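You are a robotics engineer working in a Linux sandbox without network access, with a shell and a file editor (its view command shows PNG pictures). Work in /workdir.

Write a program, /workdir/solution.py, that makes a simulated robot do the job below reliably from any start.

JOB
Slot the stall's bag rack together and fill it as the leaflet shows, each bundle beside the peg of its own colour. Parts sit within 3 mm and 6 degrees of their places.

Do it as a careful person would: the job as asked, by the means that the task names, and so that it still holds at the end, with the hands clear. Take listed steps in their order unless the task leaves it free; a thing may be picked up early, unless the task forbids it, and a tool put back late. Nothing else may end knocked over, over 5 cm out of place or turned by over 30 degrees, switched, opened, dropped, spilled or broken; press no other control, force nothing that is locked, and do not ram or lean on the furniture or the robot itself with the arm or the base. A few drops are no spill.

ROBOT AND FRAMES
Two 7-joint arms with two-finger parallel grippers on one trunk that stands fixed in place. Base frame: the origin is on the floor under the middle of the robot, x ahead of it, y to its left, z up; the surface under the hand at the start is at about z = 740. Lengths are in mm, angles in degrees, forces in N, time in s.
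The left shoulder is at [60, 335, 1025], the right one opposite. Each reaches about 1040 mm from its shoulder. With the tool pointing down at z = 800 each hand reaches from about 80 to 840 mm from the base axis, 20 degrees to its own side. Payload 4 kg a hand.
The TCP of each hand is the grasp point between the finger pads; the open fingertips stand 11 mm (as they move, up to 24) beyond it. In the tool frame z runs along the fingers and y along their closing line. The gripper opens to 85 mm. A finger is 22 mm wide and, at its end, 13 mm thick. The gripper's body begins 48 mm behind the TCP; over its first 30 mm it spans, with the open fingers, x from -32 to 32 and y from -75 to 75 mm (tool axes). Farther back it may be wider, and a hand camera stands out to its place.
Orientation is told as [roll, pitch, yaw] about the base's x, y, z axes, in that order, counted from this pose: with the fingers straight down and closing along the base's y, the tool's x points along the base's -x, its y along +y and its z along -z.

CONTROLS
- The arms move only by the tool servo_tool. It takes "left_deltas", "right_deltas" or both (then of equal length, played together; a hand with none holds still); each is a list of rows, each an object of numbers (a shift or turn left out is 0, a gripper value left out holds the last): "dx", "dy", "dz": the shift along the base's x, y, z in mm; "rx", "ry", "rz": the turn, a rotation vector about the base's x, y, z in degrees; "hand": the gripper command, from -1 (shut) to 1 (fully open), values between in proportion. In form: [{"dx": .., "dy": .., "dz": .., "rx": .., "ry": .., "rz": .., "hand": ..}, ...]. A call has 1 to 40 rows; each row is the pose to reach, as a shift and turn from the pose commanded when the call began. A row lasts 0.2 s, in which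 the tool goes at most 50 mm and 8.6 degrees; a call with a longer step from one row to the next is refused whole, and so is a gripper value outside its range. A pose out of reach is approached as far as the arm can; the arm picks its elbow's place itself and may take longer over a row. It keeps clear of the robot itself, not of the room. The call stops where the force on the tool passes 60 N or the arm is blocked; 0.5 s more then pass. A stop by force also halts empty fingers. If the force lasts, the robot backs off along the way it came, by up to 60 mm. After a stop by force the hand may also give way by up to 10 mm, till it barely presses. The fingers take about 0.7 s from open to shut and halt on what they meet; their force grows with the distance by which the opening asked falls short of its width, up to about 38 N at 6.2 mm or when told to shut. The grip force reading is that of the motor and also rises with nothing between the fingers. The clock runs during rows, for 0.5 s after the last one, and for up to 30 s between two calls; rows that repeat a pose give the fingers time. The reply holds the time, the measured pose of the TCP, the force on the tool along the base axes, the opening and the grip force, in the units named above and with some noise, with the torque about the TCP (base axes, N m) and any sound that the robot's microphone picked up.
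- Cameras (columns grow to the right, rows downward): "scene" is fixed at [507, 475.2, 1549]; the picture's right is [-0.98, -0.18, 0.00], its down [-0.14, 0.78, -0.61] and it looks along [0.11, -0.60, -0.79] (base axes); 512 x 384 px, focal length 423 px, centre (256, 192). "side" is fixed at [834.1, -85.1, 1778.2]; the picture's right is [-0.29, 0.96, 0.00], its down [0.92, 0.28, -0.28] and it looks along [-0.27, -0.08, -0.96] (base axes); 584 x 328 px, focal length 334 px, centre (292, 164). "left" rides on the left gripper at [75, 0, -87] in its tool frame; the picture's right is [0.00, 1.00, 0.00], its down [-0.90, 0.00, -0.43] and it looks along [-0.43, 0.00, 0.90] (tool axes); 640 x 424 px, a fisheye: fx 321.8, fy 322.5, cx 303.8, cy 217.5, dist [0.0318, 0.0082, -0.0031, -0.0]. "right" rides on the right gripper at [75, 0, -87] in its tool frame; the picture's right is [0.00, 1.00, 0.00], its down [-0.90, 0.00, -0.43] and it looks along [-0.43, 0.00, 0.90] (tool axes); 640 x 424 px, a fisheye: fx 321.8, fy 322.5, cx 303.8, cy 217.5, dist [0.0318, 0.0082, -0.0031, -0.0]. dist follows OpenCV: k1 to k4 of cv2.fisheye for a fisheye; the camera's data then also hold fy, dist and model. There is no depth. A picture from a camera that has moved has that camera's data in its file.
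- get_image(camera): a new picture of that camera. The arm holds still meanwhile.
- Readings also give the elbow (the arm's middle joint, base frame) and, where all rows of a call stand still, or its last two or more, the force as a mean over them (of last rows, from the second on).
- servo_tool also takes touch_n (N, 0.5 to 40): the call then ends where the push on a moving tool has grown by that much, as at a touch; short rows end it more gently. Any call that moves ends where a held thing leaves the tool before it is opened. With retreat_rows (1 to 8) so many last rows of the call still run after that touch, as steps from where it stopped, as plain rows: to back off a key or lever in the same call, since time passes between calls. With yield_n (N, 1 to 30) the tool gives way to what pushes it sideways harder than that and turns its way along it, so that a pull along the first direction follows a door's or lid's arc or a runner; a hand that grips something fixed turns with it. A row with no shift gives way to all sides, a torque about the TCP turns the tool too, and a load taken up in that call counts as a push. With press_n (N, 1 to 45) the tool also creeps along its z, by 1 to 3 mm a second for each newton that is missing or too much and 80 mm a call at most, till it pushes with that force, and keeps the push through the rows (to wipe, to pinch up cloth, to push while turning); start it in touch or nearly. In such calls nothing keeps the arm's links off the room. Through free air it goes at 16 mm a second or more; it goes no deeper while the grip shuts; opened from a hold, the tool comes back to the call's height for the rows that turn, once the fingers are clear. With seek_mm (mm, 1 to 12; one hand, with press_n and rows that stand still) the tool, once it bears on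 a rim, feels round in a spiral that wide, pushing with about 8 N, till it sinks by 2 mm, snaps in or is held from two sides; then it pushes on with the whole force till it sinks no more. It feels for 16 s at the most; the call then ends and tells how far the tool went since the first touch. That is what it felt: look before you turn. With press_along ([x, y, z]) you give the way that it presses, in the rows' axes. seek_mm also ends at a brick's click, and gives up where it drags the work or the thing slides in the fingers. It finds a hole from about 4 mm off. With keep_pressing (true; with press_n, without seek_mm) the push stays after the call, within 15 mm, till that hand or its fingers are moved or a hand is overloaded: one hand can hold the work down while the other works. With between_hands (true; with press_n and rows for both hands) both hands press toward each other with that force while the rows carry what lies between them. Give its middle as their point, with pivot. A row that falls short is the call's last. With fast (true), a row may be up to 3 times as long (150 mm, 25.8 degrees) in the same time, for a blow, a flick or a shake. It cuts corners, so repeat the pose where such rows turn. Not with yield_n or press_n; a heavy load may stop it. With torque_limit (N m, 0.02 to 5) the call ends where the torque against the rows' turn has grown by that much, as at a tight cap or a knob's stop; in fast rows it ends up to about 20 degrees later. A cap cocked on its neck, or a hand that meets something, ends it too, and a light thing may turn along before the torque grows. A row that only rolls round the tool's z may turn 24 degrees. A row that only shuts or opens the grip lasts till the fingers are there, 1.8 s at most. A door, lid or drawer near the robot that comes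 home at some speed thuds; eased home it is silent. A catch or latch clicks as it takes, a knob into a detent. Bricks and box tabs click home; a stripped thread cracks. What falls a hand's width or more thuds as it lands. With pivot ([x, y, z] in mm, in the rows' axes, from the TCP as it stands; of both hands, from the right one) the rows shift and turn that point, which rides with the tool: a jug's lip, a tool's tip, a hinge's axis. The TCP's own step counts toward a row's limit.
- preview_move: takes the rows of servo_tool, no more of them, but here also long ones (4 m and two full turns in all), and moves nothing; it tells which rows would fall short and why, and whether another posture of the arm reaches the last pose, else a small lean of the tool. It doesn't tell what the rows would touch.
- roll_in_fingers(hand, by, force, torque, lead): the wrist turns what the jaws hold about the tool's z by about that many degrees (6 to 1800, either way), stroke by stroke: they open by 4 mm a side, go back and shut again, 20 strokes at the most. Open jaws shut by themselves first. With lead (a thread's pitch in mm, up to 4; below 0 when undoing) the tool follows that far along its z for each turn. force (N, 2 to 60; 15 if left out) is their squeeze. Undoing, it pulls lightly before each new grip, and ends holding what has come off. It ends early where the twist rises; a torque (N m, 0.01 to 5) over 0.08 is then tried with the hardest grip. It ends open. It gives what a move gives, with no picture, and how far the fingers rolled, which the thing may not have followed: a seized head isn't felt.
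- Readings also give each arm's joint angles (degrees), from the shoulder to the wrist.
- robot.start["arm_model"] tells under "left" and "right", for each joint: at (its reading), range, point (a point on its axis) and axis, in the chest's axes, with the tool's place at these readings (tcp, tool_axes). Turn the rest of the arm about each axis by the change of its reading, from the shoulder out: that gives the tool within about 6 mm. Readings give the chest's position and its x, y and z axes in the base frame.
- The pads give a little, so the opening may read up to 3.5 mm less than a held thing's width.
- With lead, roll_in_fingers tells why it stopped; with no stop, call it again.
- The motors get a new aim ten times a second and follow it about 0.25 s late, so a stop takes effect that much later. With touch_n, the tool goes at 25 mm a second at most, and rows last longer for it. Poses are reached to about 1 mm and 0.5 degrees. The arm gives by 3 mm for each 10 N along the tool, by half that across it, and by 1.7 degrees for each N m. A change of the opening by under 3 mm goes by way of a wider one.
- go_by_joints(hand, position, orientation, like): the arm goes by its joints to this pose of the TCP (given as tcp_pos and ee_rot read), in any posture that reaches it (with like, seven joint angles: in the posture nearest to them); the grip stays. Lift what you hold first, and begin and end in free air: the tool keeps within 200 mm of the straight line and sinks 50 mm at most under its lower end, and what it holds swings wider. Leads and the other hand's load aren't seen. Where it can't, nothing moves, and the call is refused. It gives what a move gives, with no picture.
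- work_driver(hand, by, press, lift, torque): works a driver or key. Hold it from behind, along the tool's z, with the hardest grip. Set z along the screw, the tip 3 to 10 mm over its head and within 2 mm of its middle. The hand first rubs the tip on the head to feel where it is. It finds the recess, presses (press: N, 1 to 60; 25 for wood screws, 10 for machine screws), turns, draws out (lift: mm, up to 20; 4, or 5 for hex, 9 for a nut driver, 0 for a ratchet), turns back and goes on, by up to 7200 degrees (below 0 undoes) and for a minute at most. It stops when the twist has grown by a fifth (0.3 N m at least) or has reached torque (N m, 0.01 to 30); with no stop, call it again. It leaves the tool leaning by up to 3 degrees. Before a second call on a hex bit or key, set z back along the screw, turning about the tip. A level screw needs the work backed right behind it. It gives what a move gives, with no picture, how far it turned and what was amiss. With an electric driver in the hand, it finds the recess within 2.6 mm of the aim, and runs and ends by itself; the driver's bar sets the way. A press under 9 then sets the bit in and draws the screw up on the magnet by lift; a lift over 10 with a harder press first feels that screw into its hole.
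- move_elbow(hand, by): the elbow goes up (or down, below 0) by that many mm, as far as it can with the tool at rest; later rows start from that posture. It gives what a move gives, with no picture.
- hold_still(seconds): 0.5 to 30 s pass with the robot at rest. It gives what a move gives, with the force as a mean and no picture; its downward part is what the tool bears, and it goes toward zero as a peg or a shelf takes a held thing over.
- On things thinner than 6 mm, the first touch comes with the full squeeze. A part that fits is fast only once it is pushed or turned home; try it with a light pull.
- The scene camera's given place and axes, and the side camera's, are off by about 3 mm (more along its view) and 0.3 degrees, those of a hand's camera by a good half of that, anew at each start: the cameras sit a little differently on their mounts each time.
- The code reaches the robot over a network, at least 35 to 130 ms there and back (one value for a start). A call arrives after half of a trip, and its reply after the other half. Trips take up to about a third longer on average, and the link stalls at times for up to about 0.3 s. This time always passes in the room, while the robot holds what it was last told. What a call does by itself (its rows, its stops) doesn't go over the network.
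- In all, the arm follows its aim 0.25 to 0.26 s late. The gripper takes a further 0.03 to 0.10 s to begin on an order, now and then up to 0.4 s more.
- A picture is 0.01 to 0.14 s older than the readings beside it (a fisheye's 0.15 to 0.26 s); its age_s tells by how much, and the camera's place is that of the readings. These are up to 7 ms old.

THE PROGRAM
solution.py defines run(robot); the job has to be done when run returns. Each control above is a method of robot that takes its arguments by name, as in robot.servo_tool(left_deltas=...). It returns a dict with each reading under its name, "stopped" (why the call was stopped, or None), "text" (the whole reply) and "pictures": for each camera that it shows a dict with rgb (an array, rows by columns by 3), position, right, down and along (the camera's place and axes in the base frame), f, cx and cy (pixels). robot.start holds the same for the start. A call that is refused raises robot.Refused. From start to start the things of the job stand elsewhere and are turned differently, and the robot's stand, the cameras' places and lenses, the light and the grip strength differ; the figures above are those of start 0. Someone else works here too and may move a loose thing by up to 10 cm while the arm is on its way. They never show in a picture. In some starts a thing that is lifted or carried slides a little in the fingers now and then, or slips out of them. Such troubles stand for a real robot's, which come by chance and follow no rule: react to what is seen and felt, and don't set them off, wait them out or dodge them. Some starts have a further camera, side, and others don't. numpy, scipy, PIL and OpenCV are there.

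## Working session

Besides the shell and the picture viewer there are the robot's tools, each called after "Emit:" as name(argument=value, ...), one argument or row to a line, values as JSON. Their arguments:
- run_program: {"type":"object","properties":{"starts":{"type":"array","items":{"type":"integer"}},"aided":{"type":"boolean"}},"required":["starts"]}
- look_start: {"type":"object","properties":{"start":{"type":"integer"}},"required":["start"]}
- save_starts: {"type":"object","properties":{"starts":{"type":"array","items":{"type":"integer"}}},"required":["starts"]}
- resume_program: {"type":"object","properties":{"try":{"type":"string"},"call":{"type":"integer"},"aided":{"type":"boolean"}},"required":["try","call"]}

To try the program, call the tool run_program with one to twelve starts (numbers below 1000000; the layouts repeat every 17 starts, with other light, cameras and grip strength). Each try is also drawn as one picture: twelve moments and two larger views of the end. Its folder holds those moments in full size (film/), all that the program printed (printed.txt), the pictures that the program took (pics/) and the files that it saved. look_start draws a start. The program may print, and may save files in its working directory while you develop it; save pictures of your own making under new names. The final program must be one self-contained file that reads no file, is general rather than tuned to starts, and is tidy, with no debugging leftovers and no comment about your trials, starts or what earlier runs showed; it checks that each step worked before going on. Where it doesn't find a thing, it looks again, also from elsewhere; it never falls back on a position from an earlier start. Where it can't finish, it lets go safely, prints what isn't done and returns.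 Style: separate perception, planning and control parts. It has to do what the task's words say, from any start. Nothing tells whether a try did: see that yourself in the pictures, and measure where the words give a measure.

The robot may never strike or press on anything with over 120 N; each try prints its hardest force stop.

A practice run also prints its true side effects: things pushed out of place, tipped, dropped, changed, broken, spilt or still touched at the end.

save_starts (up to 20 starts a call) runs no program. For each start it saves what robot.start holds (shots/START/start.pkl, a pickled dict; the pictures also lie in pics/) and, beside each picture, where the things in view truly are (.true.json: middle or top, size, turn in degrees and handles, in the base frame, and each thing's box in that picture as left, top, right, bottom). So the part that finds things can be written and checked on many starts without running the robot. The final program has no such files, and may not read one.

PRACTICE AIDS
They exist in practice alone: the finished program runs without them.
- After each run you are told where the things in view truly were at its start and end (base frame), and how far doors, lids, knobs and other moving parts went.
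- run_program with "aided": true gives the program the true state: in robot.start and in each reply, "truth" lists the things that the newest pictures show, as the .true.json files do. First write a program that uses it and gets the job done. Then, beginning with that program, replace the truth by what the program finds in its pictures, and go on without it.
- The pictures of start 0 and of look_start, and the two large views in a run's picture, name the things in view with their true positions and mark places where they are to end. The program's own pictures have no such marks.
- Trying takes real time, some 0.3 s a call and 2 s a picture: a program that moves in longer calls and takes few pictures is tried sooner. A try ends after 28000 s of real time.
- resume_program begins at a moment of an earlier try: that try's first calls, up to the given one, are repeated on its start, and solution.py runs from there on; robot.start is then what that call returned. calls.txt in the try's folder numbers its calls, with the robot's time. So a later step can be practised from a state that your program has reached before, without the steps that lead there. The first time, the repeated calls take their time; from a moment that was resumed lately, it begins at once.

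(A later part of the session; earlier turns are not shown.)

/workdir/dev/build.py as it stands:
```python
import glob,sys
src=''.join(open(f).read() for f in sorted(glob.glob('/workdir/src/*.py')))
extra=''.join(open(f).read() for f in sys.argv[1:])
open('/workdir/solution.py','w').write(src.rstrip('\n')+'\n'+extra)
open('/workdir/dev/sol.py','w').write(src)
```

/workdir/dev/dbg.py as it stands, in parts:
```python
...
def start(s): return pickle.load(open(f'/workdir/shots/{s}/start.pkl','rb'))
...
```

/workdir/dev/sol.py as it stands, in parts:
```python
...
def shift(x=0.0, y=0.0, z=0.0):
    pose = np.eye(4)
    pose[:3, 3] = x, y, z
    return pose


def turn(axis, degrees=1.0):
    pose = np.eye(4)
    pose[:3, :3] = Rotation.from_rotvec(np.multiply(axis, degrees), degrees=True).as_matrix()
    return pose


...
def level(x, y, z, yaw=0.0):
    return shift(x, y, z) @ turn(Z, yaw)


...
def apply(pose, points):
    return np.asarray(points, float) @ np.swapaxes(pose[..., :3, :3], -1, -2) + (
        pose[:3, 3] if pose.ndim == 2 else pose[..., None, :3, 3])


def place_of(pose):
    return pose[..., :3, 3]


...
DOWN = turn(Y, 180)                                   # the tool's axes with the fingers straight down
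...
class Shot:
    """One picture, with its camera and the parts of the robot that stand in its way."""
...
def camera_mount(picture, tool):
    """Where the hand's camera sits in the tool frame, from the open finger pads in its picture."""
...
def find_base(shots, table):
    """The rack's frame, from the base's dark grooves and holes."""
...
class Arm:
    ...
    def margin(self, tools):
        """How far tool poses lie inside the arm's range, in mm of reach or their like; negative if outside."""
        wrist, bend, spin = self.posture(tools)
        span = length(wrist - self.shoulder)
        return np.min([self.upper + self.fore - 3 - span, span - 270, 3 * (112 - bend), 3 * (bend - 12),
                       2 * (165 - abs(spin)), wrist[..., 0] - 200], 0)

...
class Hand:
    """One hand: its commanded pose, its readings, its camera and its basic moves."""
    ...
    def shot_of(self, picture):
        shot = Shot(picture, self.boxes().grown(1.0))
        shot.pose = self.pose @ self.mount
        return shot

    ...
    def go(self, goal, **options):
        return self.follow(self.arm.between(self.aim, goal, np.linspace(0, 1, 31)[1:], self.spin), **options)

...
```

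View /workdir/v/a.png

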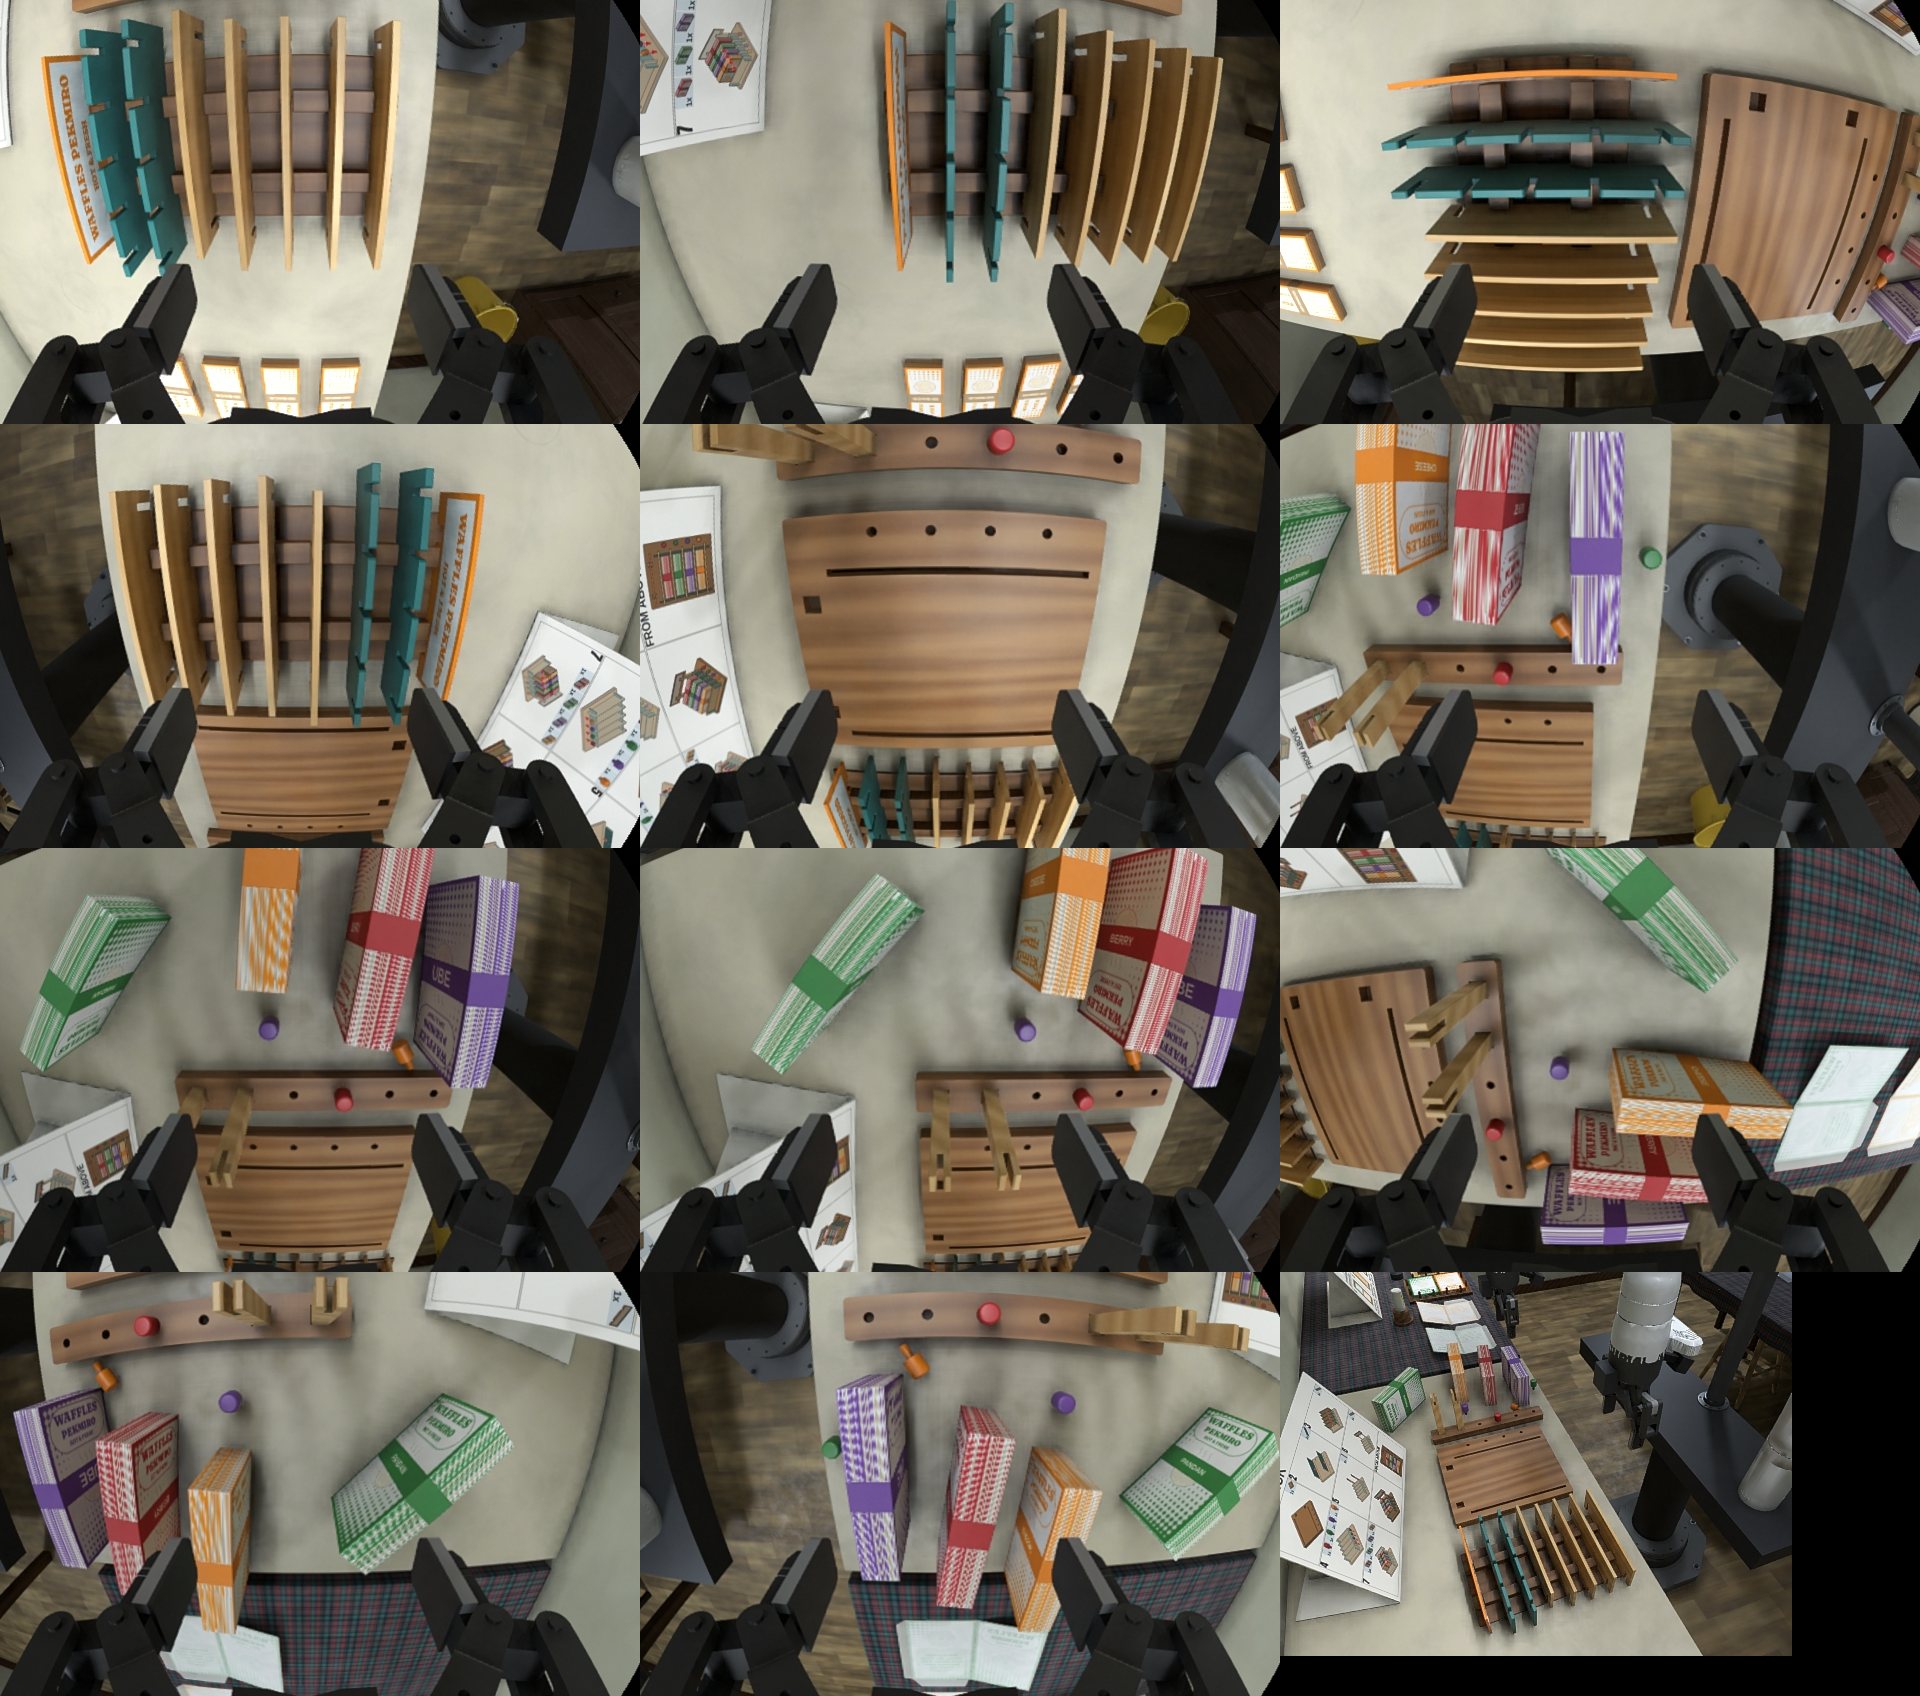

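```bash
cd /workdir; cat > dev/run_survey.py <<'E'


import pickle
def run(robot):
    hands={s:Hand(robot,s) for s in('left','right')}
    P=robot.start['pictures']
    for s,h in hands.items():
        m=camera_mount(P[s],h.pose); h.mount=m
    log=[('start',robot.start)]
    shots=[hands[s].shot_of(P[s]) for s in hands]+[Shot(P[c]) for c in P if c not in hands]
    m=find_base(shots,740)
    bx,by,_=apply(m.pose,[15,13,0])
    L,R=hands['left'],hands['right']
    def snap(h,x,y,z,yaw,pitch=0):
        T=level(x,y,z,yaw)@turn(Y,pitch)@DOWN
        while h.arm.margin(T)<10 and T[0,3]>400: T=shift(-10)@T
        ok=h.go(T); r=robot.get_image(camera=h.side); log.append((h.side,h.readings,r))
        if not ok: print('short',place_of(T),yaw)
    snap(L,bx-80,by+250,980,90)
    snap(L,bx+100,by+250,980,90)
    snap(L,bx+60,by+230,980,180)
    snap(L,bx,by+300,980,270)
    snap(R,bx,by-60,980,90)
    snap(R,bx-130,by-350,1000,90)
    snap(R,bx,by-350,1000,90)
    snap(R,bx+130,by-350,1000,90)
    snap(R,bx+120,by-300,1000,180)
    snap(R,bx+100,by-230,1000,270)
    snap(R,bx-80,by-230,1000,270)
    pickle.dump(log,open('survey.pkl','wb'))
E
python3 dev/build.py dev/run_survey.py
```

```text
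(no output)
```

Emit:
run_program(
  starts=[0,3,4,5,6,7,8,9],
  aided=true,
)

```text
start 0: the program ran to its end; ended at 41 s after 22 calls; force stops 0; side effects: none; picture: runs/006_start0/film.png
truly, at the start (base frame, mm): rack base middle [581.0, -138.0, 751.0], turned -90.0 degrees; cross wall middle [460.0, 125.0, 778.0], turned -90.0 degrees; cross wall middle [500.0, 125.0, 778.0], turned -90.0 degrees; cross wall middle [540.0, 125.0, 778.0], turned -90.0 degrees; cross wall middle [580.0, 125.0, 778.0], turned -90.0 degrees; cross wall middle [620.0, 125.0, 778.0], turned -90.0 degrees; slotted side middle [660.0, 125.0, 780.0], turned -90.0 degrees; slotted side middle [700.0, 125.0, 780.0], turned -90.0 degrees; stall sign middle [742.0, 125.0, 781.0], turned -90.0 degrees; sign post middle [671.0, -320.0, 816.0], turned -90.0 degrees; sign post middle [723.0, -320.0, 816.0], turned -90.0 degrees; orange bag bundle middle [604.0, -501.0, 791.0], turned -93.0 degrees; orange marker peg middle [515.0, -320.0, 763.0], turned -90.0 degrees; purple bag bundle middle [460.0, -493.0, 791.0], turned -70.0 degrees; purple marker peg middle [619.0, -320.0, 763.0], turned -90.0 degrees; green bag bundle middle [764.0, -421.0, 791.0], turned -26.0 degrees
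truly, at the end (base frame, mm): rack base middle [581.0, -138.0, 751.0], turned -90.0 degrees; cross wall middle [460.0, 125.0, 778.0], turned -90.0 degrees; cross wall middle [500.0, 125.0, 778.0], turned -90.0 degrees; cross wall middle [540.0, 125.0, 778.0], turned -90.0 degrees; cross wall middle [580.0, 125.0, 778.0], turned -90.0 degrees; cross wall middle [620.0, 125.0, 778.0], turned -90.0 degrees; slotted side middle [660.0, 125.0, 780.0], turned -90.0 degrees; slotted side middle [700.0, 125.0, 780.0], turned -90.0 degrees; stall sign middle [742.0, 125.0, 781.0], turned -90.0 degrees; sign post middle [671.0, -320.0, 816.0], turned -90.0 degrees; sign post middle [723.0, -320.0, 816.0], turned -90.0 degrees; orange bag bundle middle [604.0, -501.0, 791.0], turned -93.0 degrees; orange marker peg middle [515.0, -320.0, 763.0], turned -90.0 degrees; purple bag bundle middle [460.0, -493.0, 791.0], turned -70.0 degrees; purple marker peg middle [619.0, -320.0, 763.0], turned -90.0 degrees; green bag bundle middle [764.0, -421.0, 791.0], turned -26.0 degrees

start 3: the program ran to its end; ended at 51 s after 24 calls; force stops 0; side effects: none; picture: runs/006_start3/film.png
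truly, at the start (base frame, mm): rack base middle [533.0, 59.0, 751.0], turned -94.0 degrees; cross wall middle [410.0, 325.0, 778.0], turned -90.0 degrees; cross wall middle [450.0, 325.0, 778.0], turned -90.0 degrees; cross wall middle [490.0, 325.0, 778.0], turned -90.0 degrees; cross wall middle [530.0, 325.0, 778.0], turned -90.0 degrees; cross wall middle [570.0, 325.0, 778.0], turned -90.0 degrees; slotted side middle [610.0, 325.0, 780.0], turned -90.0 degrees; slotted side middle [650.0, 325.0, 780.0], turned -90.0 degrees; stall sign middle [692.0, 325.0, 781.0], turned -90.0 degrees; sign post middle [621.0, -120.0, 816.0], turned -90.0 degrees; sign post middle [673.0, -120.0, 816.0], turned -90.0 degrees; orange bag bundle middle [610.0, -249.0, 791.0], turned 36.0 degrees; orange marker peg middle [465.0, -120.0, 763.0], turned -90.0 degrees; purple bag bundle middle [423.0, -255.0, 791.0], turned -90.0 degrees; purple marker peg middle [569.0, -120.0, 763.0], turned -90.0 degrees; green bag bundle middle [784.0, -231.0, 791.0], turned -91.0 degrees
truly, at the end (base frame, mm): rack base middle [533.0, 59.0, 751.0], turned -94.0 degrees; cross wall middle [410.0, 325.0, 778.0], turned -90.0 degrees; cross wall middle [450.0, 325.0, 778.0], turned -90.0 degrees; cross wall middle [490.0, 325.0, 778.0], turned -90.0 degrees; cross wall middle [530.0, 325.0, 778.0], turned -90.0 degrees; cross wall middle [570.0, 325.0, 778.0], turned -90.0 degrees; slotted side middle [610.0, 325.0, 780.0], turned -90.0 degrees; slotted side middle [650.0, 325.0, 780.0], turned -90.0 degrees; stall sign middle [692.0, 325.0, 781.0], turned -90.0 degrees; sign post middle [621.0, -120.0, 816.0], turned -90.0 degrees; sign post middle [673.0, -120.0, 816.0], turned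 -90.0 degrees; orange bag bundle middle [610.0, -249.0, 791.0], turned 36.0 degrees; orange marker peg middle [465.0, -120.0, 763.0], turned -90.0 degrees; purple bag bundle middle [423.0, -255.0, 791.0], turned -90.0 degrees; purple marker peg middle [569.0, -120.0, 763.0], turned -90.0 degrees; green bag bundle middle [784.0, -231.0, 791.0], turned -91.0 degrees

start 4: the program ran to its end; ended at 53 s after 23 calls; force stops 0; side effects: none; picture: runs/006_start4/film.png
truly, at the start (base frame, mm): rack base middle [589.0, 13.0, 751.0], turned -90.0 degrees; cross wall middle [460.0, 275.0, 778.0], turned -90.0 degrees; cross wall middle [500.0, 275.0, 778.0], turned -90.0 degrees; cross wall middle [540.0, 275.0, 778.0], turned -90.0 degrees; cross wall middle [580.0, 275.0, 778.0], turned -90.0 degrees; cross wall middle [620.0, 275.0, 778.0], turned -90.0 degrees; slotted side middle [660.0, 275.0, 780.0], turned -90.0 degrees; slotted side middle [700.0, 275.0, 780.0], turned -90.0 degrees; stall sign middle [742.0, 275.0, 781.0], turned -90.0 degrees; sign post middle [671.0, -170.0, 816.0], turned -90.0 degrees; sign post middle [723.0, -170.0, 816.0], turned -90.0 degrees; orange bag bundle middle [641.0, -307.0, 791.0], turned -119.0 degrees; orange marker peg middle [515.0, -170.0, 763.0], turned -90.0 degrees; purple bag bundle middle [445.0, -311.0, 791.0], turned -92.0 degrees; purple marker peg middle [623.0, -269.0, 749.0], turned -5.0 degrees; green bag bundle middle [871.0, -288.0, 791.0], turned -96.0 degrees
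truly, at the end (base frame, mm): rack base middle [589.0, 13.0, 751.0], turned -90.0 degrees; cross wall middle [460.0, 275.0, 778.0], turned -90.0 degrees; cross wall middle [500.0, 275.0, 778.0], turned -90.0 degrees; cross wall middle [540.0, 275.0, 778.0], turned -90.0 degrees; cross wall middle [580.0, 275.0, 778.0], turned -90.0 degrees; cross wall middle [620.0, 275.0, 778.0], turned -90.0 degrees; slotted side middle [660.0, 275.0, 780.0], turned -90.0 degrees; slotted side middle [700.0, 275.0, 780.0], turned -90.0 degrees; stall sign middle [742.0, 275.0, 781.0], turned -90.0 degrees; sign post middle [671.0, -170.0, 816.0], turned -90.0 degrees; sign post middle [723.0, -170.0, 816.0], turned -90.0 degrees; orange bag bundle middle [641.0, -307.0, 791.0], turned -119.0 degrees; orange marker peg middle [515.0, -170.0, 763.0], turned -90.0 degrees; purple bag bundle middle [445.0, -311.0, 791.0], turned -92.0 degrees; purple marker peg middle [623.0, -269.0, 749.0], turned -5.0 degrees; green bag bundle middle [871.0, -288.0, 791.0], turned -96.0 degrees

start 5: the program ran to its end; ended at 49 s after 23 calls; force stops 0; side effects: none; picture: runs/006_start5/film.png
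truly, at the start (base frame, mm): rack base middle [425.0, 19.0, 751.0], turned -90.0 degrees; cross wall middle [310.0, 275.0, 778.0], turned -90.0 degrees; cross wall middle [350.0, 275.0, 778.0], turned -90.0 degrees; cross wall middle [390.0, 275.0, 778.0], turned -90.0 degrees; cross wall middle [430.0, 275.0, 778.0], turned -90.0 degrees; cross wall middle [470.0, 275.0, 778.0], turned -90.0 degrees; slotted side middle [510.0, 275.0, 780.0], turned -90.0 degrees; slotted side middle [550.0, 275.0, 780.0], turned -90.0 degrees; stall sign middle [592.0, 275.0, 781.0], turned -90.0 degrees; sign post middle [521.0, -170.0, 816.0], turned -90.0 degrees; sign post middle [573.0, -170.0, 816.0], turned -90.0 degrees; orange bag bundle middle [477.0, -344.0, 791.0], turned -72.0 degrees; orange marker peg middle [380.0, -139.0, 757.0], turned 114.0 degrees; purple bag bundle middle [300.0, -316.0, 791.0], turned -79.0 degrees; purple marker peg middle [469.0, -170.0, 763.0], turned -90.0 degrees; green bag bundle middle [644.0, -294.0, 791.0], turned -40.0 degrees
truly, at the end (base frame, mm): rack base middle [425.0, 19.0, 751.0], turned -90.0 degrees; cross wall middle [310.0, 275.0, 778.0], turned -90.0 degrees; cross wall middle [350.0, 275.0, 778.0], turned -90.0 degrees; cross wall middle [390.0, 275.0, 778.0], turned -90.0 degrees; cross wall middle [430.0, 275.0, 778.0], turned -90.0 degrees; cross wall middle [470.0, 275.0, 778.0], turned -90.0 degrees; slotted side middle [510.0, 275.0, 780.0], turned -90.0 degrees; slotted side middle [550.0, 275.0, 780.0], turned -90.0 degrees; stall sign middle [592.0, 275.0, 781.0], turned -90.0 degrees; sign post middle [521.0, -170.0, 816.0], turned -90.0 degrees; sign post middle [573.0, -170.0, 816.0], turned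 -90.0 degrees; orange bag bundle middle [477.0, -344.0, 791.0], turned -72.0 degrees; orange marker peg middle [380.0, -139.0, 757.0], turned 114.0 degrees; purple bag bundle middle [300.0, -316.0, 791.0], turned -79.0 degrees; purple marker peg middle [469.0, -170.0, 763.0], turned -90.0 degrees; green bag bundle middle [644.0, -294.0, 791.0], turned -40.0 degrees

start 6: the program ran to its end; ended at 49 s after 23 calls; force stops 0; side effects: none; picture: runs/006_start6/film.png
truly, at the start (base frame, mm): rack base middle [620.0, -88.0, 751.0], turned -90.0 degrees; cross wall middle [510.0, 175.0, 778.0], turned -90.0 degrees; cross wall middle [550.0, 175.0, 778.0], turned -90.0 degrees; cross wall middle [590.0, 175.0, 778.0], turned -90.0 degrees; cross wall middle [630.0, 175.0, 778.0], turned -90.0 degrees; cross wall middle [670.0, 175.0, 778.0], turned -90.0 degrees; slotted side middle [710.0, 175.0, 780.0], turned -90.0 degrees; slotted side middle [750.0, 175.0, 780.0], turned -90.0 degrees; stall sign middle [792.0, 175.0, 781.0], turned -90.0 degrees; sign post middle [721.0, -270.0, 816.0], turned -90.0 degrees; sign post middle [773.0, -270.0, 816.0], turned -90.0 degrees; orange bag bundle middle [705.0, -397.0, 791.0], turned -94.0 degrees; orange marker peg middle [565.0, -270.0, 763.0], turned -90.0 degrees; purple bag bundle middle [527.0, -395.0, 791.0], turned 104.0 degrees; purple marker peg middle [670.0, -232.0, 749.0], turned 1.0 degrees; green bag bundle middle [836.0, -359.0, 791.0], turned -165.0 degrees
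truly, at the end (base frame, mm): rack base middle [620.0, -88.0, 751.0], turned -90.0 degrees; cross wall middle [510.0, 175.0, 778.0], turned -90.0 degrees; cross wall middle [550.0, 175.0, 778.0], turned -90.0 degrees; cross wall middle [590.0, 175.0, 778.0], turned -90.0 degrees; cross wall middle [630.0, 175.0, 778.0], turned -90.0 degrees; cross wall middle [670.0, 175.0, 778.0], turned -90.0 degrees; slotted side middle [710.0, 175.0, 780.0], turned -90.0 degrees; slotted side middle [750.0, 175.0, 780.0], turned -90.0 degrees; stall sign middle [792.0, 175.0, 781.0], turned -90.0 degrees; sign post middle [721.0, -270.0, 816.0], turned -90.0 degrees; sign post middle [773.0, -270.0, 816.0], turned -90.0 degrees; orange bag bundle middle [705.0, -397.0, 791.0], turned -94.0 degrees; orange marker peg middle [565.0, -270.0, 763.0], turned -90.0 degrees; purple bag bundle middle [527.0, -395.0, 791.0], turned 104.0 degrees; purple marker peg middle [670.0, -232.0, 749.0], turned 1.0 degrees; green bag bundle middle [836.0, -359.0, 791.0], turned -165.0 degrees

start 7: the program ran to its end; ended at 45 s after 22 calls; force stops 0; side effects: none; picture: runs/006_start7/film.png
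truly, at the start (base frame, mm): rack base middle [528.0, -44.0, 751.0], turned -94.0 degrees; cross wall middle [360.0, 225.0, 778.0], turned -90.0 degrees; cross wall middle [400.0, 225.0, 778.0], turned -90.0 degrees; cross wall middle [440.0, 225.0, 778.0], turned -90.0 degrees; cross wall middle [480.0, 225.0, 778.0], turned -90.0 degrees; cross wall middle [520.0, 225.0, 778.0], turned -90.0 degrees; slotted side middle [560.0, 225.0, 780.0], turned -90.0 degrees; slotted side middle [600.0, 225.0, 780.0], turned -90.0 degrees; stall sign middle [642.0, 225.0, 781.0], turned -90.0 degrees; sign post middle [571.0, -220.0, 816.0], turned -90.0 degrees; sign post middle [623.0, -220.0, 816.0], turned -90.0 degrees; orange bag bundle middle [545.0, -396.0, 791.0], turned -77.0 degrees; orange marker peg middle [415.0, -220.0, 763.0], turned -90.0 degrees; purple bag bundle middle [397.0, -395.0, 791.0], turned -90.0 degrees; purple marker peg middle [504.0, -267.0, 749.0], turned -169.0 degrees; green bag bundle middle [677.0, -345.0, 791.0], turned 78.0 degrees
truly, at the end (base frame, mm): rack base middle [528.0, -44.0, 751.0], turned -94.0 degrees; cross wall middle [360.0, 225.0, 778.0], turned -90.0 degrees; cross wall middle [400.0, 225.0, 778.0], turned -90.0 degrees; cross wall middle [440.0, 225.0, 778.0], turned -90.0 degrees; cross wall middle [480.0, 225.0, 778.0], turned -90.0 degrees; cross wall middle [520.0, 225.0, 778.0], turned -90.0 degrees; slotted side middle [560.0, 225.0, 780.0], turned -90.0 degrees; slotted side middle [600.0, 225.0, 780.0], turned -90.0 degrees; stall sign middle [642.0, 225.0, 781.0], turned -90.0 degrees; sign post middle [571.0, -220.0, 816.0], turned -90.0 degrees; sign post middle [623.0, -220.0, 816.0], turned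 -90.0 degrees; orange bag bundle middle [545.0, -396.0, 791.0], turned -77.0 degrees; orange marker peg middle [415.0, -220.0, 763.0], turned -90.0 degrees; purple bag bundle middle [397.0, -395.0, 791.0], turned -90.0 degrees; purple marker peg middle [504.0, -267.0, 749.0], turned -169.0 degrees; green bag bundle middle [677.0, -345.0, 791.0], turned 78.0 degrees

start 8: the program ran to its end; ended at 51 s after 23 calls; force stops 0; side effects: none; picture: runs/006_start8/film.png
truly, at the start (base frame, mm): rack base middle [481.0, -88.0, 751.0], turned -90.0 degrees; cross wall middle [360.0, 175.0, 778.0], turned -90.0 degrees; cross wall middle [400.0, 175.0, 778.0], turned -90.0 degrees; cross wall middle [440.0, 175.0, 778.0], turned -90.0 degrees; cross wall middle [480.0, 175.0, 778.0], turned -90.0 degrees; cross wall middle [520.0, 175.0, 778.0], turned -90.0 degrees; slotted side middle [560.0, 175.0, 780.0], turned -90.0 degrees; slotted side middle [600.0, 175.0, 780.0], turned -90.0 degrees; stall sign middle [642.0, 175.0, 781.0], turned -90.0 degrees; sign post middle [571.0, -270.0, 816.0], turned -90.0 degrees; sign post middle [623.0, -270.0, 816.0], turned -90.0 degrees; orange bag bundle middle [532.0, -402.0, 791.0], turned -90.0 degrees; orange marker peg middle [409.0, -238.0, 757.0], turned -102.0 degrees; purple bag bundle middle [360.0, -452.0, 791.0], turned 92.0 degrees; purple marker peg middle [519.0, -270.0, 763.0], turned -90.0 degrees; green bag bundle middle [615.0, -403.0, 791.0], turned -64.0 degrees
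truly, at the end (base frame, mm): rack base middle [481.0, -88.0, 751.0], turned -90.0 degrees; cross wall middle [360.0, 175.0, 778.0], turned -90.0 degrees; cross wall middle [400.0, 175.0, 778.0], turned -90.0 degrees; cross wall middle [440.0, 175.0, 778.0], turned -90.0 degrees; cross wall middle [480.0, 175.0, 778.0], turned -90.0 degrees; cross wall middle [520.0, 175.0, 778.0], turned -90.0 degrees; slotted side middle [560.0, 175.0, 780.0], turned -90.0 degrees; slotted side middle [600.0, 175.0, 780.0], turned -90.0 degrees; stall sign middle [642.0, 175.0, 781.0], turned -90.0 degrees; sign post middle [571.0, -270.0, 816.0], turned -90.0 degrees; sign post middle [623.0, -270.0, 816.0], turned -90.0 degrees; orange bag bundle middle [532.0, -402.0, 791.0], turned -90.0 degrees; orange marker peg middle [409.0, -238.0, 757.0], turned -102.0 degrees; purple bag bundle middle [360.0, -452.0, 791.0], turned 92.0 degrees; purple marker peg middle [519.0, -270.0, 763.0], turned -90.0 degrees; green bag bundle middle [615.0, -403.0, 791.0], turned -64.0 degrees

start 9: the program ran to its end; ended at 45 s after 23 calls; force stops 0; side effects: none; picture: runs/006_start9/film.png
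truly, at the start (base frame, mm): rack base middle [559.0, -36.0, 751.0], turned -93.0 degrees; cross wall middle [460.0, 225.0, 778.0], turned -90.0 degrees; cross wall middle [500.0, 225.0, 778.0], turned -90.0 degrees; cross wall middle [540.0, 225.0, 778.0], turned -90.0 degrees; cross wall middle [580.0, 225.0, 778.0], turned -90.0 degrees; cross wall middle [620.0, 225.0, 778.0], turned -90.0 degrees; slotted side middle [660.0, 225.0, 780.0], turned -90.0 degrees; slotted side middle [700.0, 225.0, 780.0], turned -90.0 degrees; stall sign middle [742.0, 225.0, 781.0], turned -90.0 degrees; sign post middle [671.0, -220.0, 816.0], turned -90.0 degrees; sign post middle [723.0, -220.0, 816.0], turned -90.0 degrees; orange bag bundle middle [643.0, -368.0, 791.0], turned -58.0 degrees; orange marker peg middle [515.0, -220.0, 763.0], turned -90.0 degrees; purple bag bundle middle [478.0, -372.0, 791.0], turned 93.0 degrees; purple marker peg middle [619.0, -220.0, 763.0], turned -90.0 degrees; green bag bundle middle [840.0, -336.0, 791.0], turned 84.0 degrees
truly, at the end (base frame, mm): rack base middle [559.0, -36.0, 751.0], turned -93.0 degrees; cross wall middle [460.0, 225.0, 778.0], turned -90.0 degrees; cross wall middle [500.0, 225.0, 778.0], turned -90.0 degrees; cross wall middle [540.0, 225.0, 778.0], turned -90.0 degrees; cross wall middle [580.0, 225.0, 778.0], turned -90.0 degrees; cross wall middle [620.0, 225.0, 778.0], turned -90.0 degrees; slotted side middle [660.0, 225.0, 780.0], turned -90.0 degrees; slotted side middle [700.0, 225.0, 780.0], turned -90.0 degrees; stall sign middle [742.0, 225.0, 781.0], turned -90.0 degrees; sign post middle [671.0, -220.0, 816.0], turned -90.0 degrees; sign post middle [723.0, -220.0, 816.0], turned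 -90.0 degrees; orange bag bundle middle [643.0, -368.0, 791.0], turned -58.0 degrees; orange marker peg middle [515.0, -220.0, 763.0], turned -90.0 degrees; purple bag bundle middle [478.0, -372.0, 791.0], turned 93.0 degrees; purple marker peg middle [619.0, -220.0, 763.0], turned -90.0 degrees; green bag bundle middle [840.0, -336.0, 791.0], turned 84.0 degrees
```

Emit:
run_program(
  starts=[10,11,12,13,14,15,16],
  aided=true,
)

```text
start 10: the program ran to its end; ended at 45 s after 23 calls; force stops 0; side effects: none; picture: runs/007_start10/film.png
truly, at the start (base frame, mm): rack base middle [537.0, 14.0, 751.0], turned -91.0 degrees; cross wall middle [410.0, 275.0, 778.0], turned -90.0 degrees; cross wall middle [450.0, 275.0, 778.0], turned -90.0 degrees; cross wall middle [490.0, 275.0, 778.0], turned -90.0 degrees; cross wall middle [530.0, 275.0, 778.0], turned -90.0 degrees; cross wall middle [570.0, 275.0, 778.0], turned -90.0 degrees; slotted side middle [610.0, 275.0, 780.0], turned -90.0 degrees; slotted side middle [650.0, 275.0, 780.0], turned -90.0 degrees; stall sign middle [692.0, 275.0, 781.0], turned -90.0 degrees; sign post middle [621.0, -170.0, 816.0], turned -90.0 degrees; sign post middle [673.0, -170.0, 816.0], turned -90.0 degrees; orange bag bundle middle [571.0, -347.0, 791.0], turned -76.0 degrees; orange marker peg middle [465.0, -170.0, 763.0], turned -90.0 degrees; purple bag bundle middle [422.0, -334.0, 791.0], turned 104.0 degrees; purple marker peg middle [550.0, -130.0, 749.0], turned -177.0 degrees; green bag bundle middle [700.0, -333.0, 791.0], turned -58.0 degrees
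truly, at the end (base frame, mm): rack base middle [537.0, 14.0, 751.0], turned -91.0 degrees; cross wall middle [410.0, 275.0, 778.0], turned -90.0 degrees; cross wall middle [450.0, 275.0, 778.0], turned -90.0 degrees; cross wall middle [490.0, 275.0, 778.0], turned -90.0 degrees; cross wall middle [530.0, 275.0, 778.0], turned -90.0 degrees; cross wall middle [570.0, 275.0, 778.0], turned -90.0 degrees; slotted side middle [610.0, 275.0, 780.0], turned -90.0 degrees; slotted side middle [650.0, 275.0, 780.0], turned -90.0 degrees; stall sign middle [692.0, 275.0, 781.0], turned -90.0 degrees; sign post middle [621.0, -170.0, 816.0], turned -90.0 degrees; sign post middle [673.0, -170.0, 816.0], turned -90.0 degrees; orange bag bundle middle [571.0, -347.0, 791.0], turned -76.0 degrees; orange marker peg middle [465.0, -170.0, 763.0], turned -90.0 degrees; purple bag bundle middle [422.0, -334.0, 791.0], turned 104.0 degrees; purple marker peg middle [550.0, -130.0, 749.0], turned -177.0 degrees; green bag bundle middle [700.0, -333.0, 791.0], turned -58.0 degrees

start 11: the program ran to its end; ended at 46 s after 23 calls; force stops 0; side effects: none; picture: runs/007_start11/film.png
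truly, at the start (base frame, mm): rack base middle [481.0, -88.0, 751.0], turned -90.0 degrees; cross wall middle [360.0, 175.0, 778.0], turned -90.0 degrees; cross wall middle [400.0, 175.0, 778.0], turned -90.0 degrees; cross wall middle [440.0, 175.0, 778.0], turned -90.0 degrees; cross wall middle [480.0, 175.0, 778.0], turned -90.0 degrees; cross wall middle [520.0, 175.0, 778.0], turned -90.0 degrees; slotted side middle [560.0, 175.0, 780.0], turned -90.0 degrees; slotted side middle [600.0, 175.0, 780.0], turned -90.0 degrees; stall sign middle [642.0, 175.0, 781.0], turned -90.0 degrees; sign post middle [571.0, -270.0, 816.0], turned -90.0 degrees; sign post middle [623.0, -270.0, 816.0], turned -90.0 degrees; orange bag bundle middle [585.0, -411.0, 791.0], turned -92.0 degrees; orange marker peg middle [415.0, -270.0, 763.0], turned -90.0 degrees; purple bag bundle middle [345.0, -422.0, 791.0], turned -86.0 degrees; purple marker peg middle [519.0, -270.0, 763.0], turned -90.0 degrees; green bag bundle middle [665.0, -432.0, 791.0], turned -80.0 degrees
truly, at the end (base frame, mm): rack base middle [481.0, -88.0, 751.0], turned -90.0 degrees; cross wall middle [360.0, 175.0, 778.0], turned -90.0 degrees; cross wall middle [400.0, 175.0, 778.0], turned -90.0 degrees; cross wall middle [440.0, 175.0, 778.0], turned -90.0 degrees; cross wall middle [480.0, 175.0, 778.0], turned -90.0 degrees; cross wall middle [520.0, 175.0, 778.0], turned -90.0 degrees; slotted side middle [560.0, 175.0, 780.0], turned -90.0 degrees; slotted side middle [600.0, 175.0, 780.0], turned -90.0 degrees; stall sign middle [642.0, 175.0, 781.0], turned -90.0 degrees; sign post middle [571.0, -270.0, 816.0], turned -90.0 degrees; sign post middle [623.0, -270.0, 816.0], turned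 -90.0 degrees; orange bag bundle middle [585.0, -411.0, 791.0], turned -92.0 degrees; orange marker peg middle [415.0, -270.0, 763.0], turned -90.0 degrees; purple bag bundle middle [345.0, -422.0, 791.0], turned -86.0 degrees; purple marker peg middle [519.0, -270.0, 763.0], turned -90.0 degrees; green bag bundle middle [665.0, -432.0, 791.0], turned -80.0 degrees

start 12: the program ran to its end; ended at 46 s after 23 calls; force stops 0; side effects: none; picture: runs/007_start12/film.png
truly, at the start (base frame, mm): rack base middle [427.0, -83.0, 751.0], turned -88.0 degrees; cross wall middle [310.0, 175.0, 778.0], turned -90.0 degrees; cross wall middle [350.0, 175.0, 778.0], turned -90.0 degrees; cross wall middle [390.0, 175.0, 778.0], turned -90.0 degrees; cross wall middle [430.0, 175.0, 778.0], turned -90.0 degrees; cross wall middle [470.0, 175.0, 778.0], turned -90.0 degrees; slotted side middle [510.0, 175.0, 780.0], turned -90.0 degrees; slotted side middle [550.0, 175.0, 780.0], turned -90.0 degrees; stall sign middle [592.0, 175.0, 781.0], turned -90.0 degrees; sign post middle [521.0, -270.0, 816.0], turned -90.0 degrees; sign post middle [573.0, -270.0, 816.0], turned -90.0 degrees; orange bag bundle middle [481.0, -439.0, 791.0], turned -73.0 degrees; orange marker peg middle [365.0, -270.0, 763.0], turned -90.0 degrees; purple bag bundle middle [333.0, -451.0, 791.0], turned 83.0 degrees; purple marker peg middle [459.0, -232.0, 749.0], turned 4.0 degrees; green bag bundle middle [665.0, -367.0, 791.0], turned 13.0 degrees
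truly, at the end (base frame, mm): rack base middle [427.0, -83.0, 751.0], turned -88.0 degrees; cross wall middle [310.0, 175.0, 778.0], turned -90.0 degrees; cross wall middle [350.0, 175.0, 778.0], turned -90.0 degrees; cross wall middle [390.0, 175.0, 778.0], turned -90.0 degrees; cross wall middle [430.0, 175.0, 778.0], turned -90.0 degrees; cross wall middle [470.0, 175.0, 778.0], turned -90.0 degrees; slotted side middle [510.0, 175.0, 780.0], turned -90.0 degrees; slotted side middle [550.0, 175.0, 780.0], turned -90.0 degrees; stall sign middle [592.0, 175.0, 781.0], turned -90.0 degrees; sign post middle [521.0, -270.0, 816.0], turned -90.0 degrees; sign post middle [573.0, -270.0, 816.0], turned -90.0 degrees; orange bag bundle middle [481.0, -439.0, 791.0], turned -73.0 degrees; orange marker peg middle [365.0, -270.0, 763.0], turned -90.0 degrees; purple bag bundle middle [333.0, -451.0, 791.0], turned 83.0 degrees; purple marker peg middle [459.0, -232.0, 749.0], turned 4.0 degrees; green bag bundle middle [665.0, -367.0, 791.0], turned 13.0 degrees

start 13: the program ran to its end; ended at 46 s after 23 calls; force stops 0; side effects: none; picture: runs/007_start13/film.png
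truly, at the start (base frame, mm): rack base middle [543.0, -54.0, 751.0], turned 90.0 degrees; cross wall middle [360.0, 225.0, 778.0], turned -90.0 degrees; cross wall middle [400.0, 225.0, 778.0], turned -90.0 degrees; cross wall middle [440.0, 225.0, 778.0], turned -90.0 degrees; cross wall middle [480.0, 222.0, 778.0], turned -89.0 degrees; cross wall middle [520.0, 225.0, 778.0], turned -90.0 degrees; slotted side middle [560.0, 225.0, 780.0], turned -90.0 degrees; slotted side middle [600.0, 225.0, 780.0], turned -90.0 degrees; stall sign middle [642.0, 225.0, 781.0], turned -90.0 degrees; sign post middle [571.0, -220.0, 816.0], turned -90.0 degrees; sign post middle [623.0, -220.0, 816.0], turned -90.0 degrees; orange bag bundle middle [514.0, -357.0, 791.0], turned -91.0 degrees; orange marker peg middle [415.0, -220.0, 763.0], turned -90.0 degrees; purple bag bundle middle [389.0, -381.0, 791.0], turned -94.0 degrees; purple marker peg middle [519.0, -220.0, 763.0], turned -90.0 degrees; green bag bundle middle [750.0, -294.0, 791.0], turned 174.0 degrees
truly, at the end (base frame, mm): rack base middle [543.0, -54.0, 751.0], turned 90.0 degrees; cross wall middle [360.0, 225.0, 778.0], turned -90.0 degrees; cross wall middle [400.0, 225.0, 778.0], turned -90.0 degrees; cross wall middle [440.0, 225.0, 778.0], turned -90.0 degrees; cross wall middle [480.0, 222.0, 778.0], turned -89.0 degrees; cross wall middle [520.0, 225.0, 778.0], turned -90.0 degrees; slotted side middle [560.0, 225.0, 780.0], turned -90.0 degrees; slotted side middle [600.0, 225.0, 780.0], turned -90.0 degrees; stall sign middle [642.0, 225.0, 781.0], turned -90.0 degrees; sign post middle [571.0, -220.0, 816.0], turned -90.0 degrees; sign post middle [623.0, -220.0, 816.0], turned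 -90.0 degrees; orange bag bundle middle [514.0, -357.0, 791.0], turned -91.0 degrees; orange marker peg middle [415.0, -220.0, 763.0], turned -90.0 degrees; purple bag bundle middle [389.0, -381.0, 791.0], turned -94.0 degrees; purple marker peg middle [519.0, -220.0, 763.0], turned -90.0 degrees; green bag bundle middle [750.0, -294.0, 791.0], turned 174.0 degrees

start 14: the program ran to its end; ended at 45 s after 23 calls; force stops 0; side effects: none; picture: runs/007_start14/film.png
truly, at the start (base frame, mm): rack base middle [481.0, -38.0, 751.0], turned -90.0 degrees; cross wall middle [360.0, 225.0, 778.0], turned -90.0 degrees; cross wall middle [400.0, 225.0, 778.0], turned -90.0 degrees; cross wall middle [440.0, 225.0, 778.0], turned -90.0 degrees; cross wall middle [480.0, 225.0, 778.0], turned -90.0 degrees; cross wall middle [520.0, 224.0, 778.0], turned -91.0 degrees; slotted side middle [560.0, 225.0, 780.0], turned -90.0 degrees; slotted side middle [600.0, 225.0, 780.0], turned -90.0 degrees; stall sign middle [642.0, 225.0, 781.0], turned -90.0 degrees; sign post middle [571.0, -220.0, 816.0], turned -90.0 degrees; sign post middle [623.0, -220.0, 816.0], turned -90.0 degrees; orange bag bundle middle [519.0, -414.0, 791.0], turned 90.0 degrees; orange marker peg middle [423.0, -185.0, 757.0], turned -19.0 degrees; purple bag bundle middle [390.0, -403.0, 791.0], turned -95.0 degrees; purple marker peg middle [517.0, -183.0, 749.0], turned -1.0 degrees; green bag bundle middle [735.0, -316.0, 791.0], turned 102.0 degrees
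truly, at the end (base frame, mm): rack base middle [481.0, -38.0, 751.0], turned -90.0 degrees; cross wall middle [360.0, 225.0, 778.0], turned -90.0 degrees; cross wall middle [400.0, 225.0, 778.0], turned -90.0 degrees; cross wall middle [440.0, 225.0, 778.0], turned -90.0 degrees; cross wall middle [480.0, 225.0, 778.0], turned -90.0 degrees; cross wall middle [520.0, 224.0, 778.0], turned -91.0 degrees; slotted side middle [560.0, 225.0, 780.0], turned -90.0 degrees; slotted side middle [600.0, 225.0, 780.0], turned -90.0 degrees; stall sign middle [642.0, 225.0, 781.0], turned -90.0 degrees; sign post middle [571.0, -220.0, 816.0], turned -90.0 degrees; sign post middle [623.0, -220.0, 816.0], turned -90.0 degrees; orange bag bundle middle [519.0, -414.0, 791.0], turned 90.0 degrees; orange marker peg middle [423.0, -185.0, 757.0], turned -19.0 degrees; purple bag bundle middle [390.0, -403.0, 791.0], turned -95.0 degrees; purple marker peg middle [517.0, -183.0, 749.0], turned -1.0 degrees; green bag bundle middle [735.0, -316.0, 791.0], turned 102.0 degrees

start 15: the program ran to its end; ended at 44 s after 23 calls; force stops 0; side effects: none; picture: runs/007_start15/film.png
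truly, at the start (base frame, mm): rack base middle [638.0, 8.0, 751.0], turned -90.0 degrees; cross wall middle [510.0, 275.0, 778.0], turned -90.0 degrees; cross wall middle [550.0, 275.0, 778.0], turned -90.0 degrees; cross wall middle [588.0, 270.0, 778.0], turned -90.0 degrees; cross wall middle [630.0, 275.0, 778.0], turned -90.0 degrees; cross wall middle [670.0, 275.0, 778.0], turned -90.0 degrees; slotted side middle [710.0, 275.0, 780.0], turned -90.0 degrees; slotted side middle [750.0, 275.0, 780.0], turned -90.0 degrees; stall sign middle [792.0, 275.0, 781.0], turned -90.0 degrees; sign post middle [721.0, -170.0, 816.0], turned -90.0 degrees; sign post middle [773.0, -170.0, 816.0], turned -90.0 degrees; orange bag bundle middle [686.0, -316.0, 791.0], turned -107.0 degrees; orange marker peg middle [565.0, -170.0, 763.0], turned -90.0 degrees; purple bag bundle middle [508.0, -322.0, 791.0], turned 77.0 degrees; purple marker peg middle [669.0, -170.0, 763.0], turned -90.0 degrees; green bag bundle middle [829.0, -316.0, 791.0], turned 76.0 degrees
truly, at the end (base frame, mm): rack base middle [638.0, 8.0, 751.0], turned -90.0 degrees; cross wall middle [510.0, 275.0, 778.0], turned -90.0 degrees; cross wall middle [550.0, 275.0, 778.0], turned -90.0 degrees; cross wall middle [588.0, 270.0, 778.0], turned -90.0 degrees; cross wall middle [630.0, 275.0, 778.0], turned -90.0 degrees; cross wall middle [670.0, 275.0, 778.0], turned -90.0 degrees; slotted side middle [710.0, 275.0, 780.0], turned -90.0 degrees; slotted side middle [750.0, 275.0, 780.0], turned -90.0 degrees; stall sign middle [792.0, 275.0, 781.0], turned -90.0 degrees; sign post middle [721.0, -170.0, 816.0], turned -90.0 degrees; sign post middle [773.0, -170.0, 816.0], turned -90.0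 degrees; orange bag bundle middle [686.0, -316.0, 791.0], turned -107.0 degrees; orange marker peg middle [565.0, -170.0, 763.0], turned -90.0 degrees; purple bag bundle middle [508.0, -322.0, 791.0], turned 77.0 degrees; purple marker peg middle [669.0, -170.0, 763.0], turned -90.0 degrees; green bag bundle middle [829.0, -316.0, 791.0], turned 76.0 degrees

start 16: the program ran to its end; ended at 47 s after 23 calls; force stops 0; side effects: none; picture: runs/007_start16/film.png
truly, at the start (base frame, mm): rack base middle [431.0, -38.0, 751.0], turned -90.0 degrees; cross wall middle [310.0, 225.0, 778.0], turned -90.0 degrees; cross wall middle [350.0, 225.0, 778.0], turned -90.0 degrees; cross wall middle [390.0, 225.0, 778.0], turned -90.0 degrees; cross wall middle [430.0, 225.0, 778.0], turned -90.0 degrees; cross wall middle [470.0, 225.0, 778.0], turned -90.0 degrees; slotted side middle [510.0, 225.0, 780.0], turned -90.0 degrees; slotted side middle [550.0, 225.0, 780.0], turned -90.0 degrees; stall sign middle [592.0, 225.0, 781.0], turned -90.0 degrees; sign post middle [521.0, -220.0, 816.0], turned -90.0 degrees; sign post middle [573.0, -220.0, 816.0], turned -90.0 degrees; orange bag bundle middle [479.0, -355.0, 791.0], turned -90.0 degrees; orange marker peg middle [362.0, -180.0, 749.0], turned -4.0 degrees; purple bag bundle middle [325.0, -407.0, 791.0], turned -104.0 degrees; purple marker peg middle [462.0, -256.0, 752.0], turned -163.0 degrees; green bag bundle middle [680.0, -344.0, 791.0], turned -79.0 degrees
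truly, at the end (base frame, mm): rack base middle [431.0, -38.0, 751.0], turned -90.0 degrees; cross wall middle [310.0, 225.0, 778.0], turned -90.0 degrees; cross wall middle [350.0, 225.0, 778.0], turned -90.0 degrees; cross wall middle [390.0, 225.0, 778.0], turned -90.0 degrees; cross wall middle [430.0, 225.0, 778.0], turned -90.0 degrees; cross wall middle [470.0, 225.0, 778.0], turned -90.0 degrees; slotted side middle [510.0, 225.0, 780.0], turned -90.0 degrees; slotted side middle [550.0, 225.0, 780.0], turned -90.0 degrees; stall sign middle [592.0, 225.0, 781.0], turned -90.0 degrees; sign post middle [521.0, -220.0, 816.0], turned -90.0 degrees; sign post middle [573.0, -220.0, 816.0], turned -90.0 degrees; orange bag bundle middle [479.0, -355.0, 791.0], turned -90.0 degrees; orange marker peg middle [362.0, -180.0, 749.0], turned -4.0 degrees; purple bag bundle middle [325.0, -407.0, 791.0], turned -104.0 degrees; purple marker peg middle [462.0, -256.0, 752.0], turned -163.0 degrees; green bag bundle middle [680.0, -344.0, 791.0], turned -79.0 degrees
```

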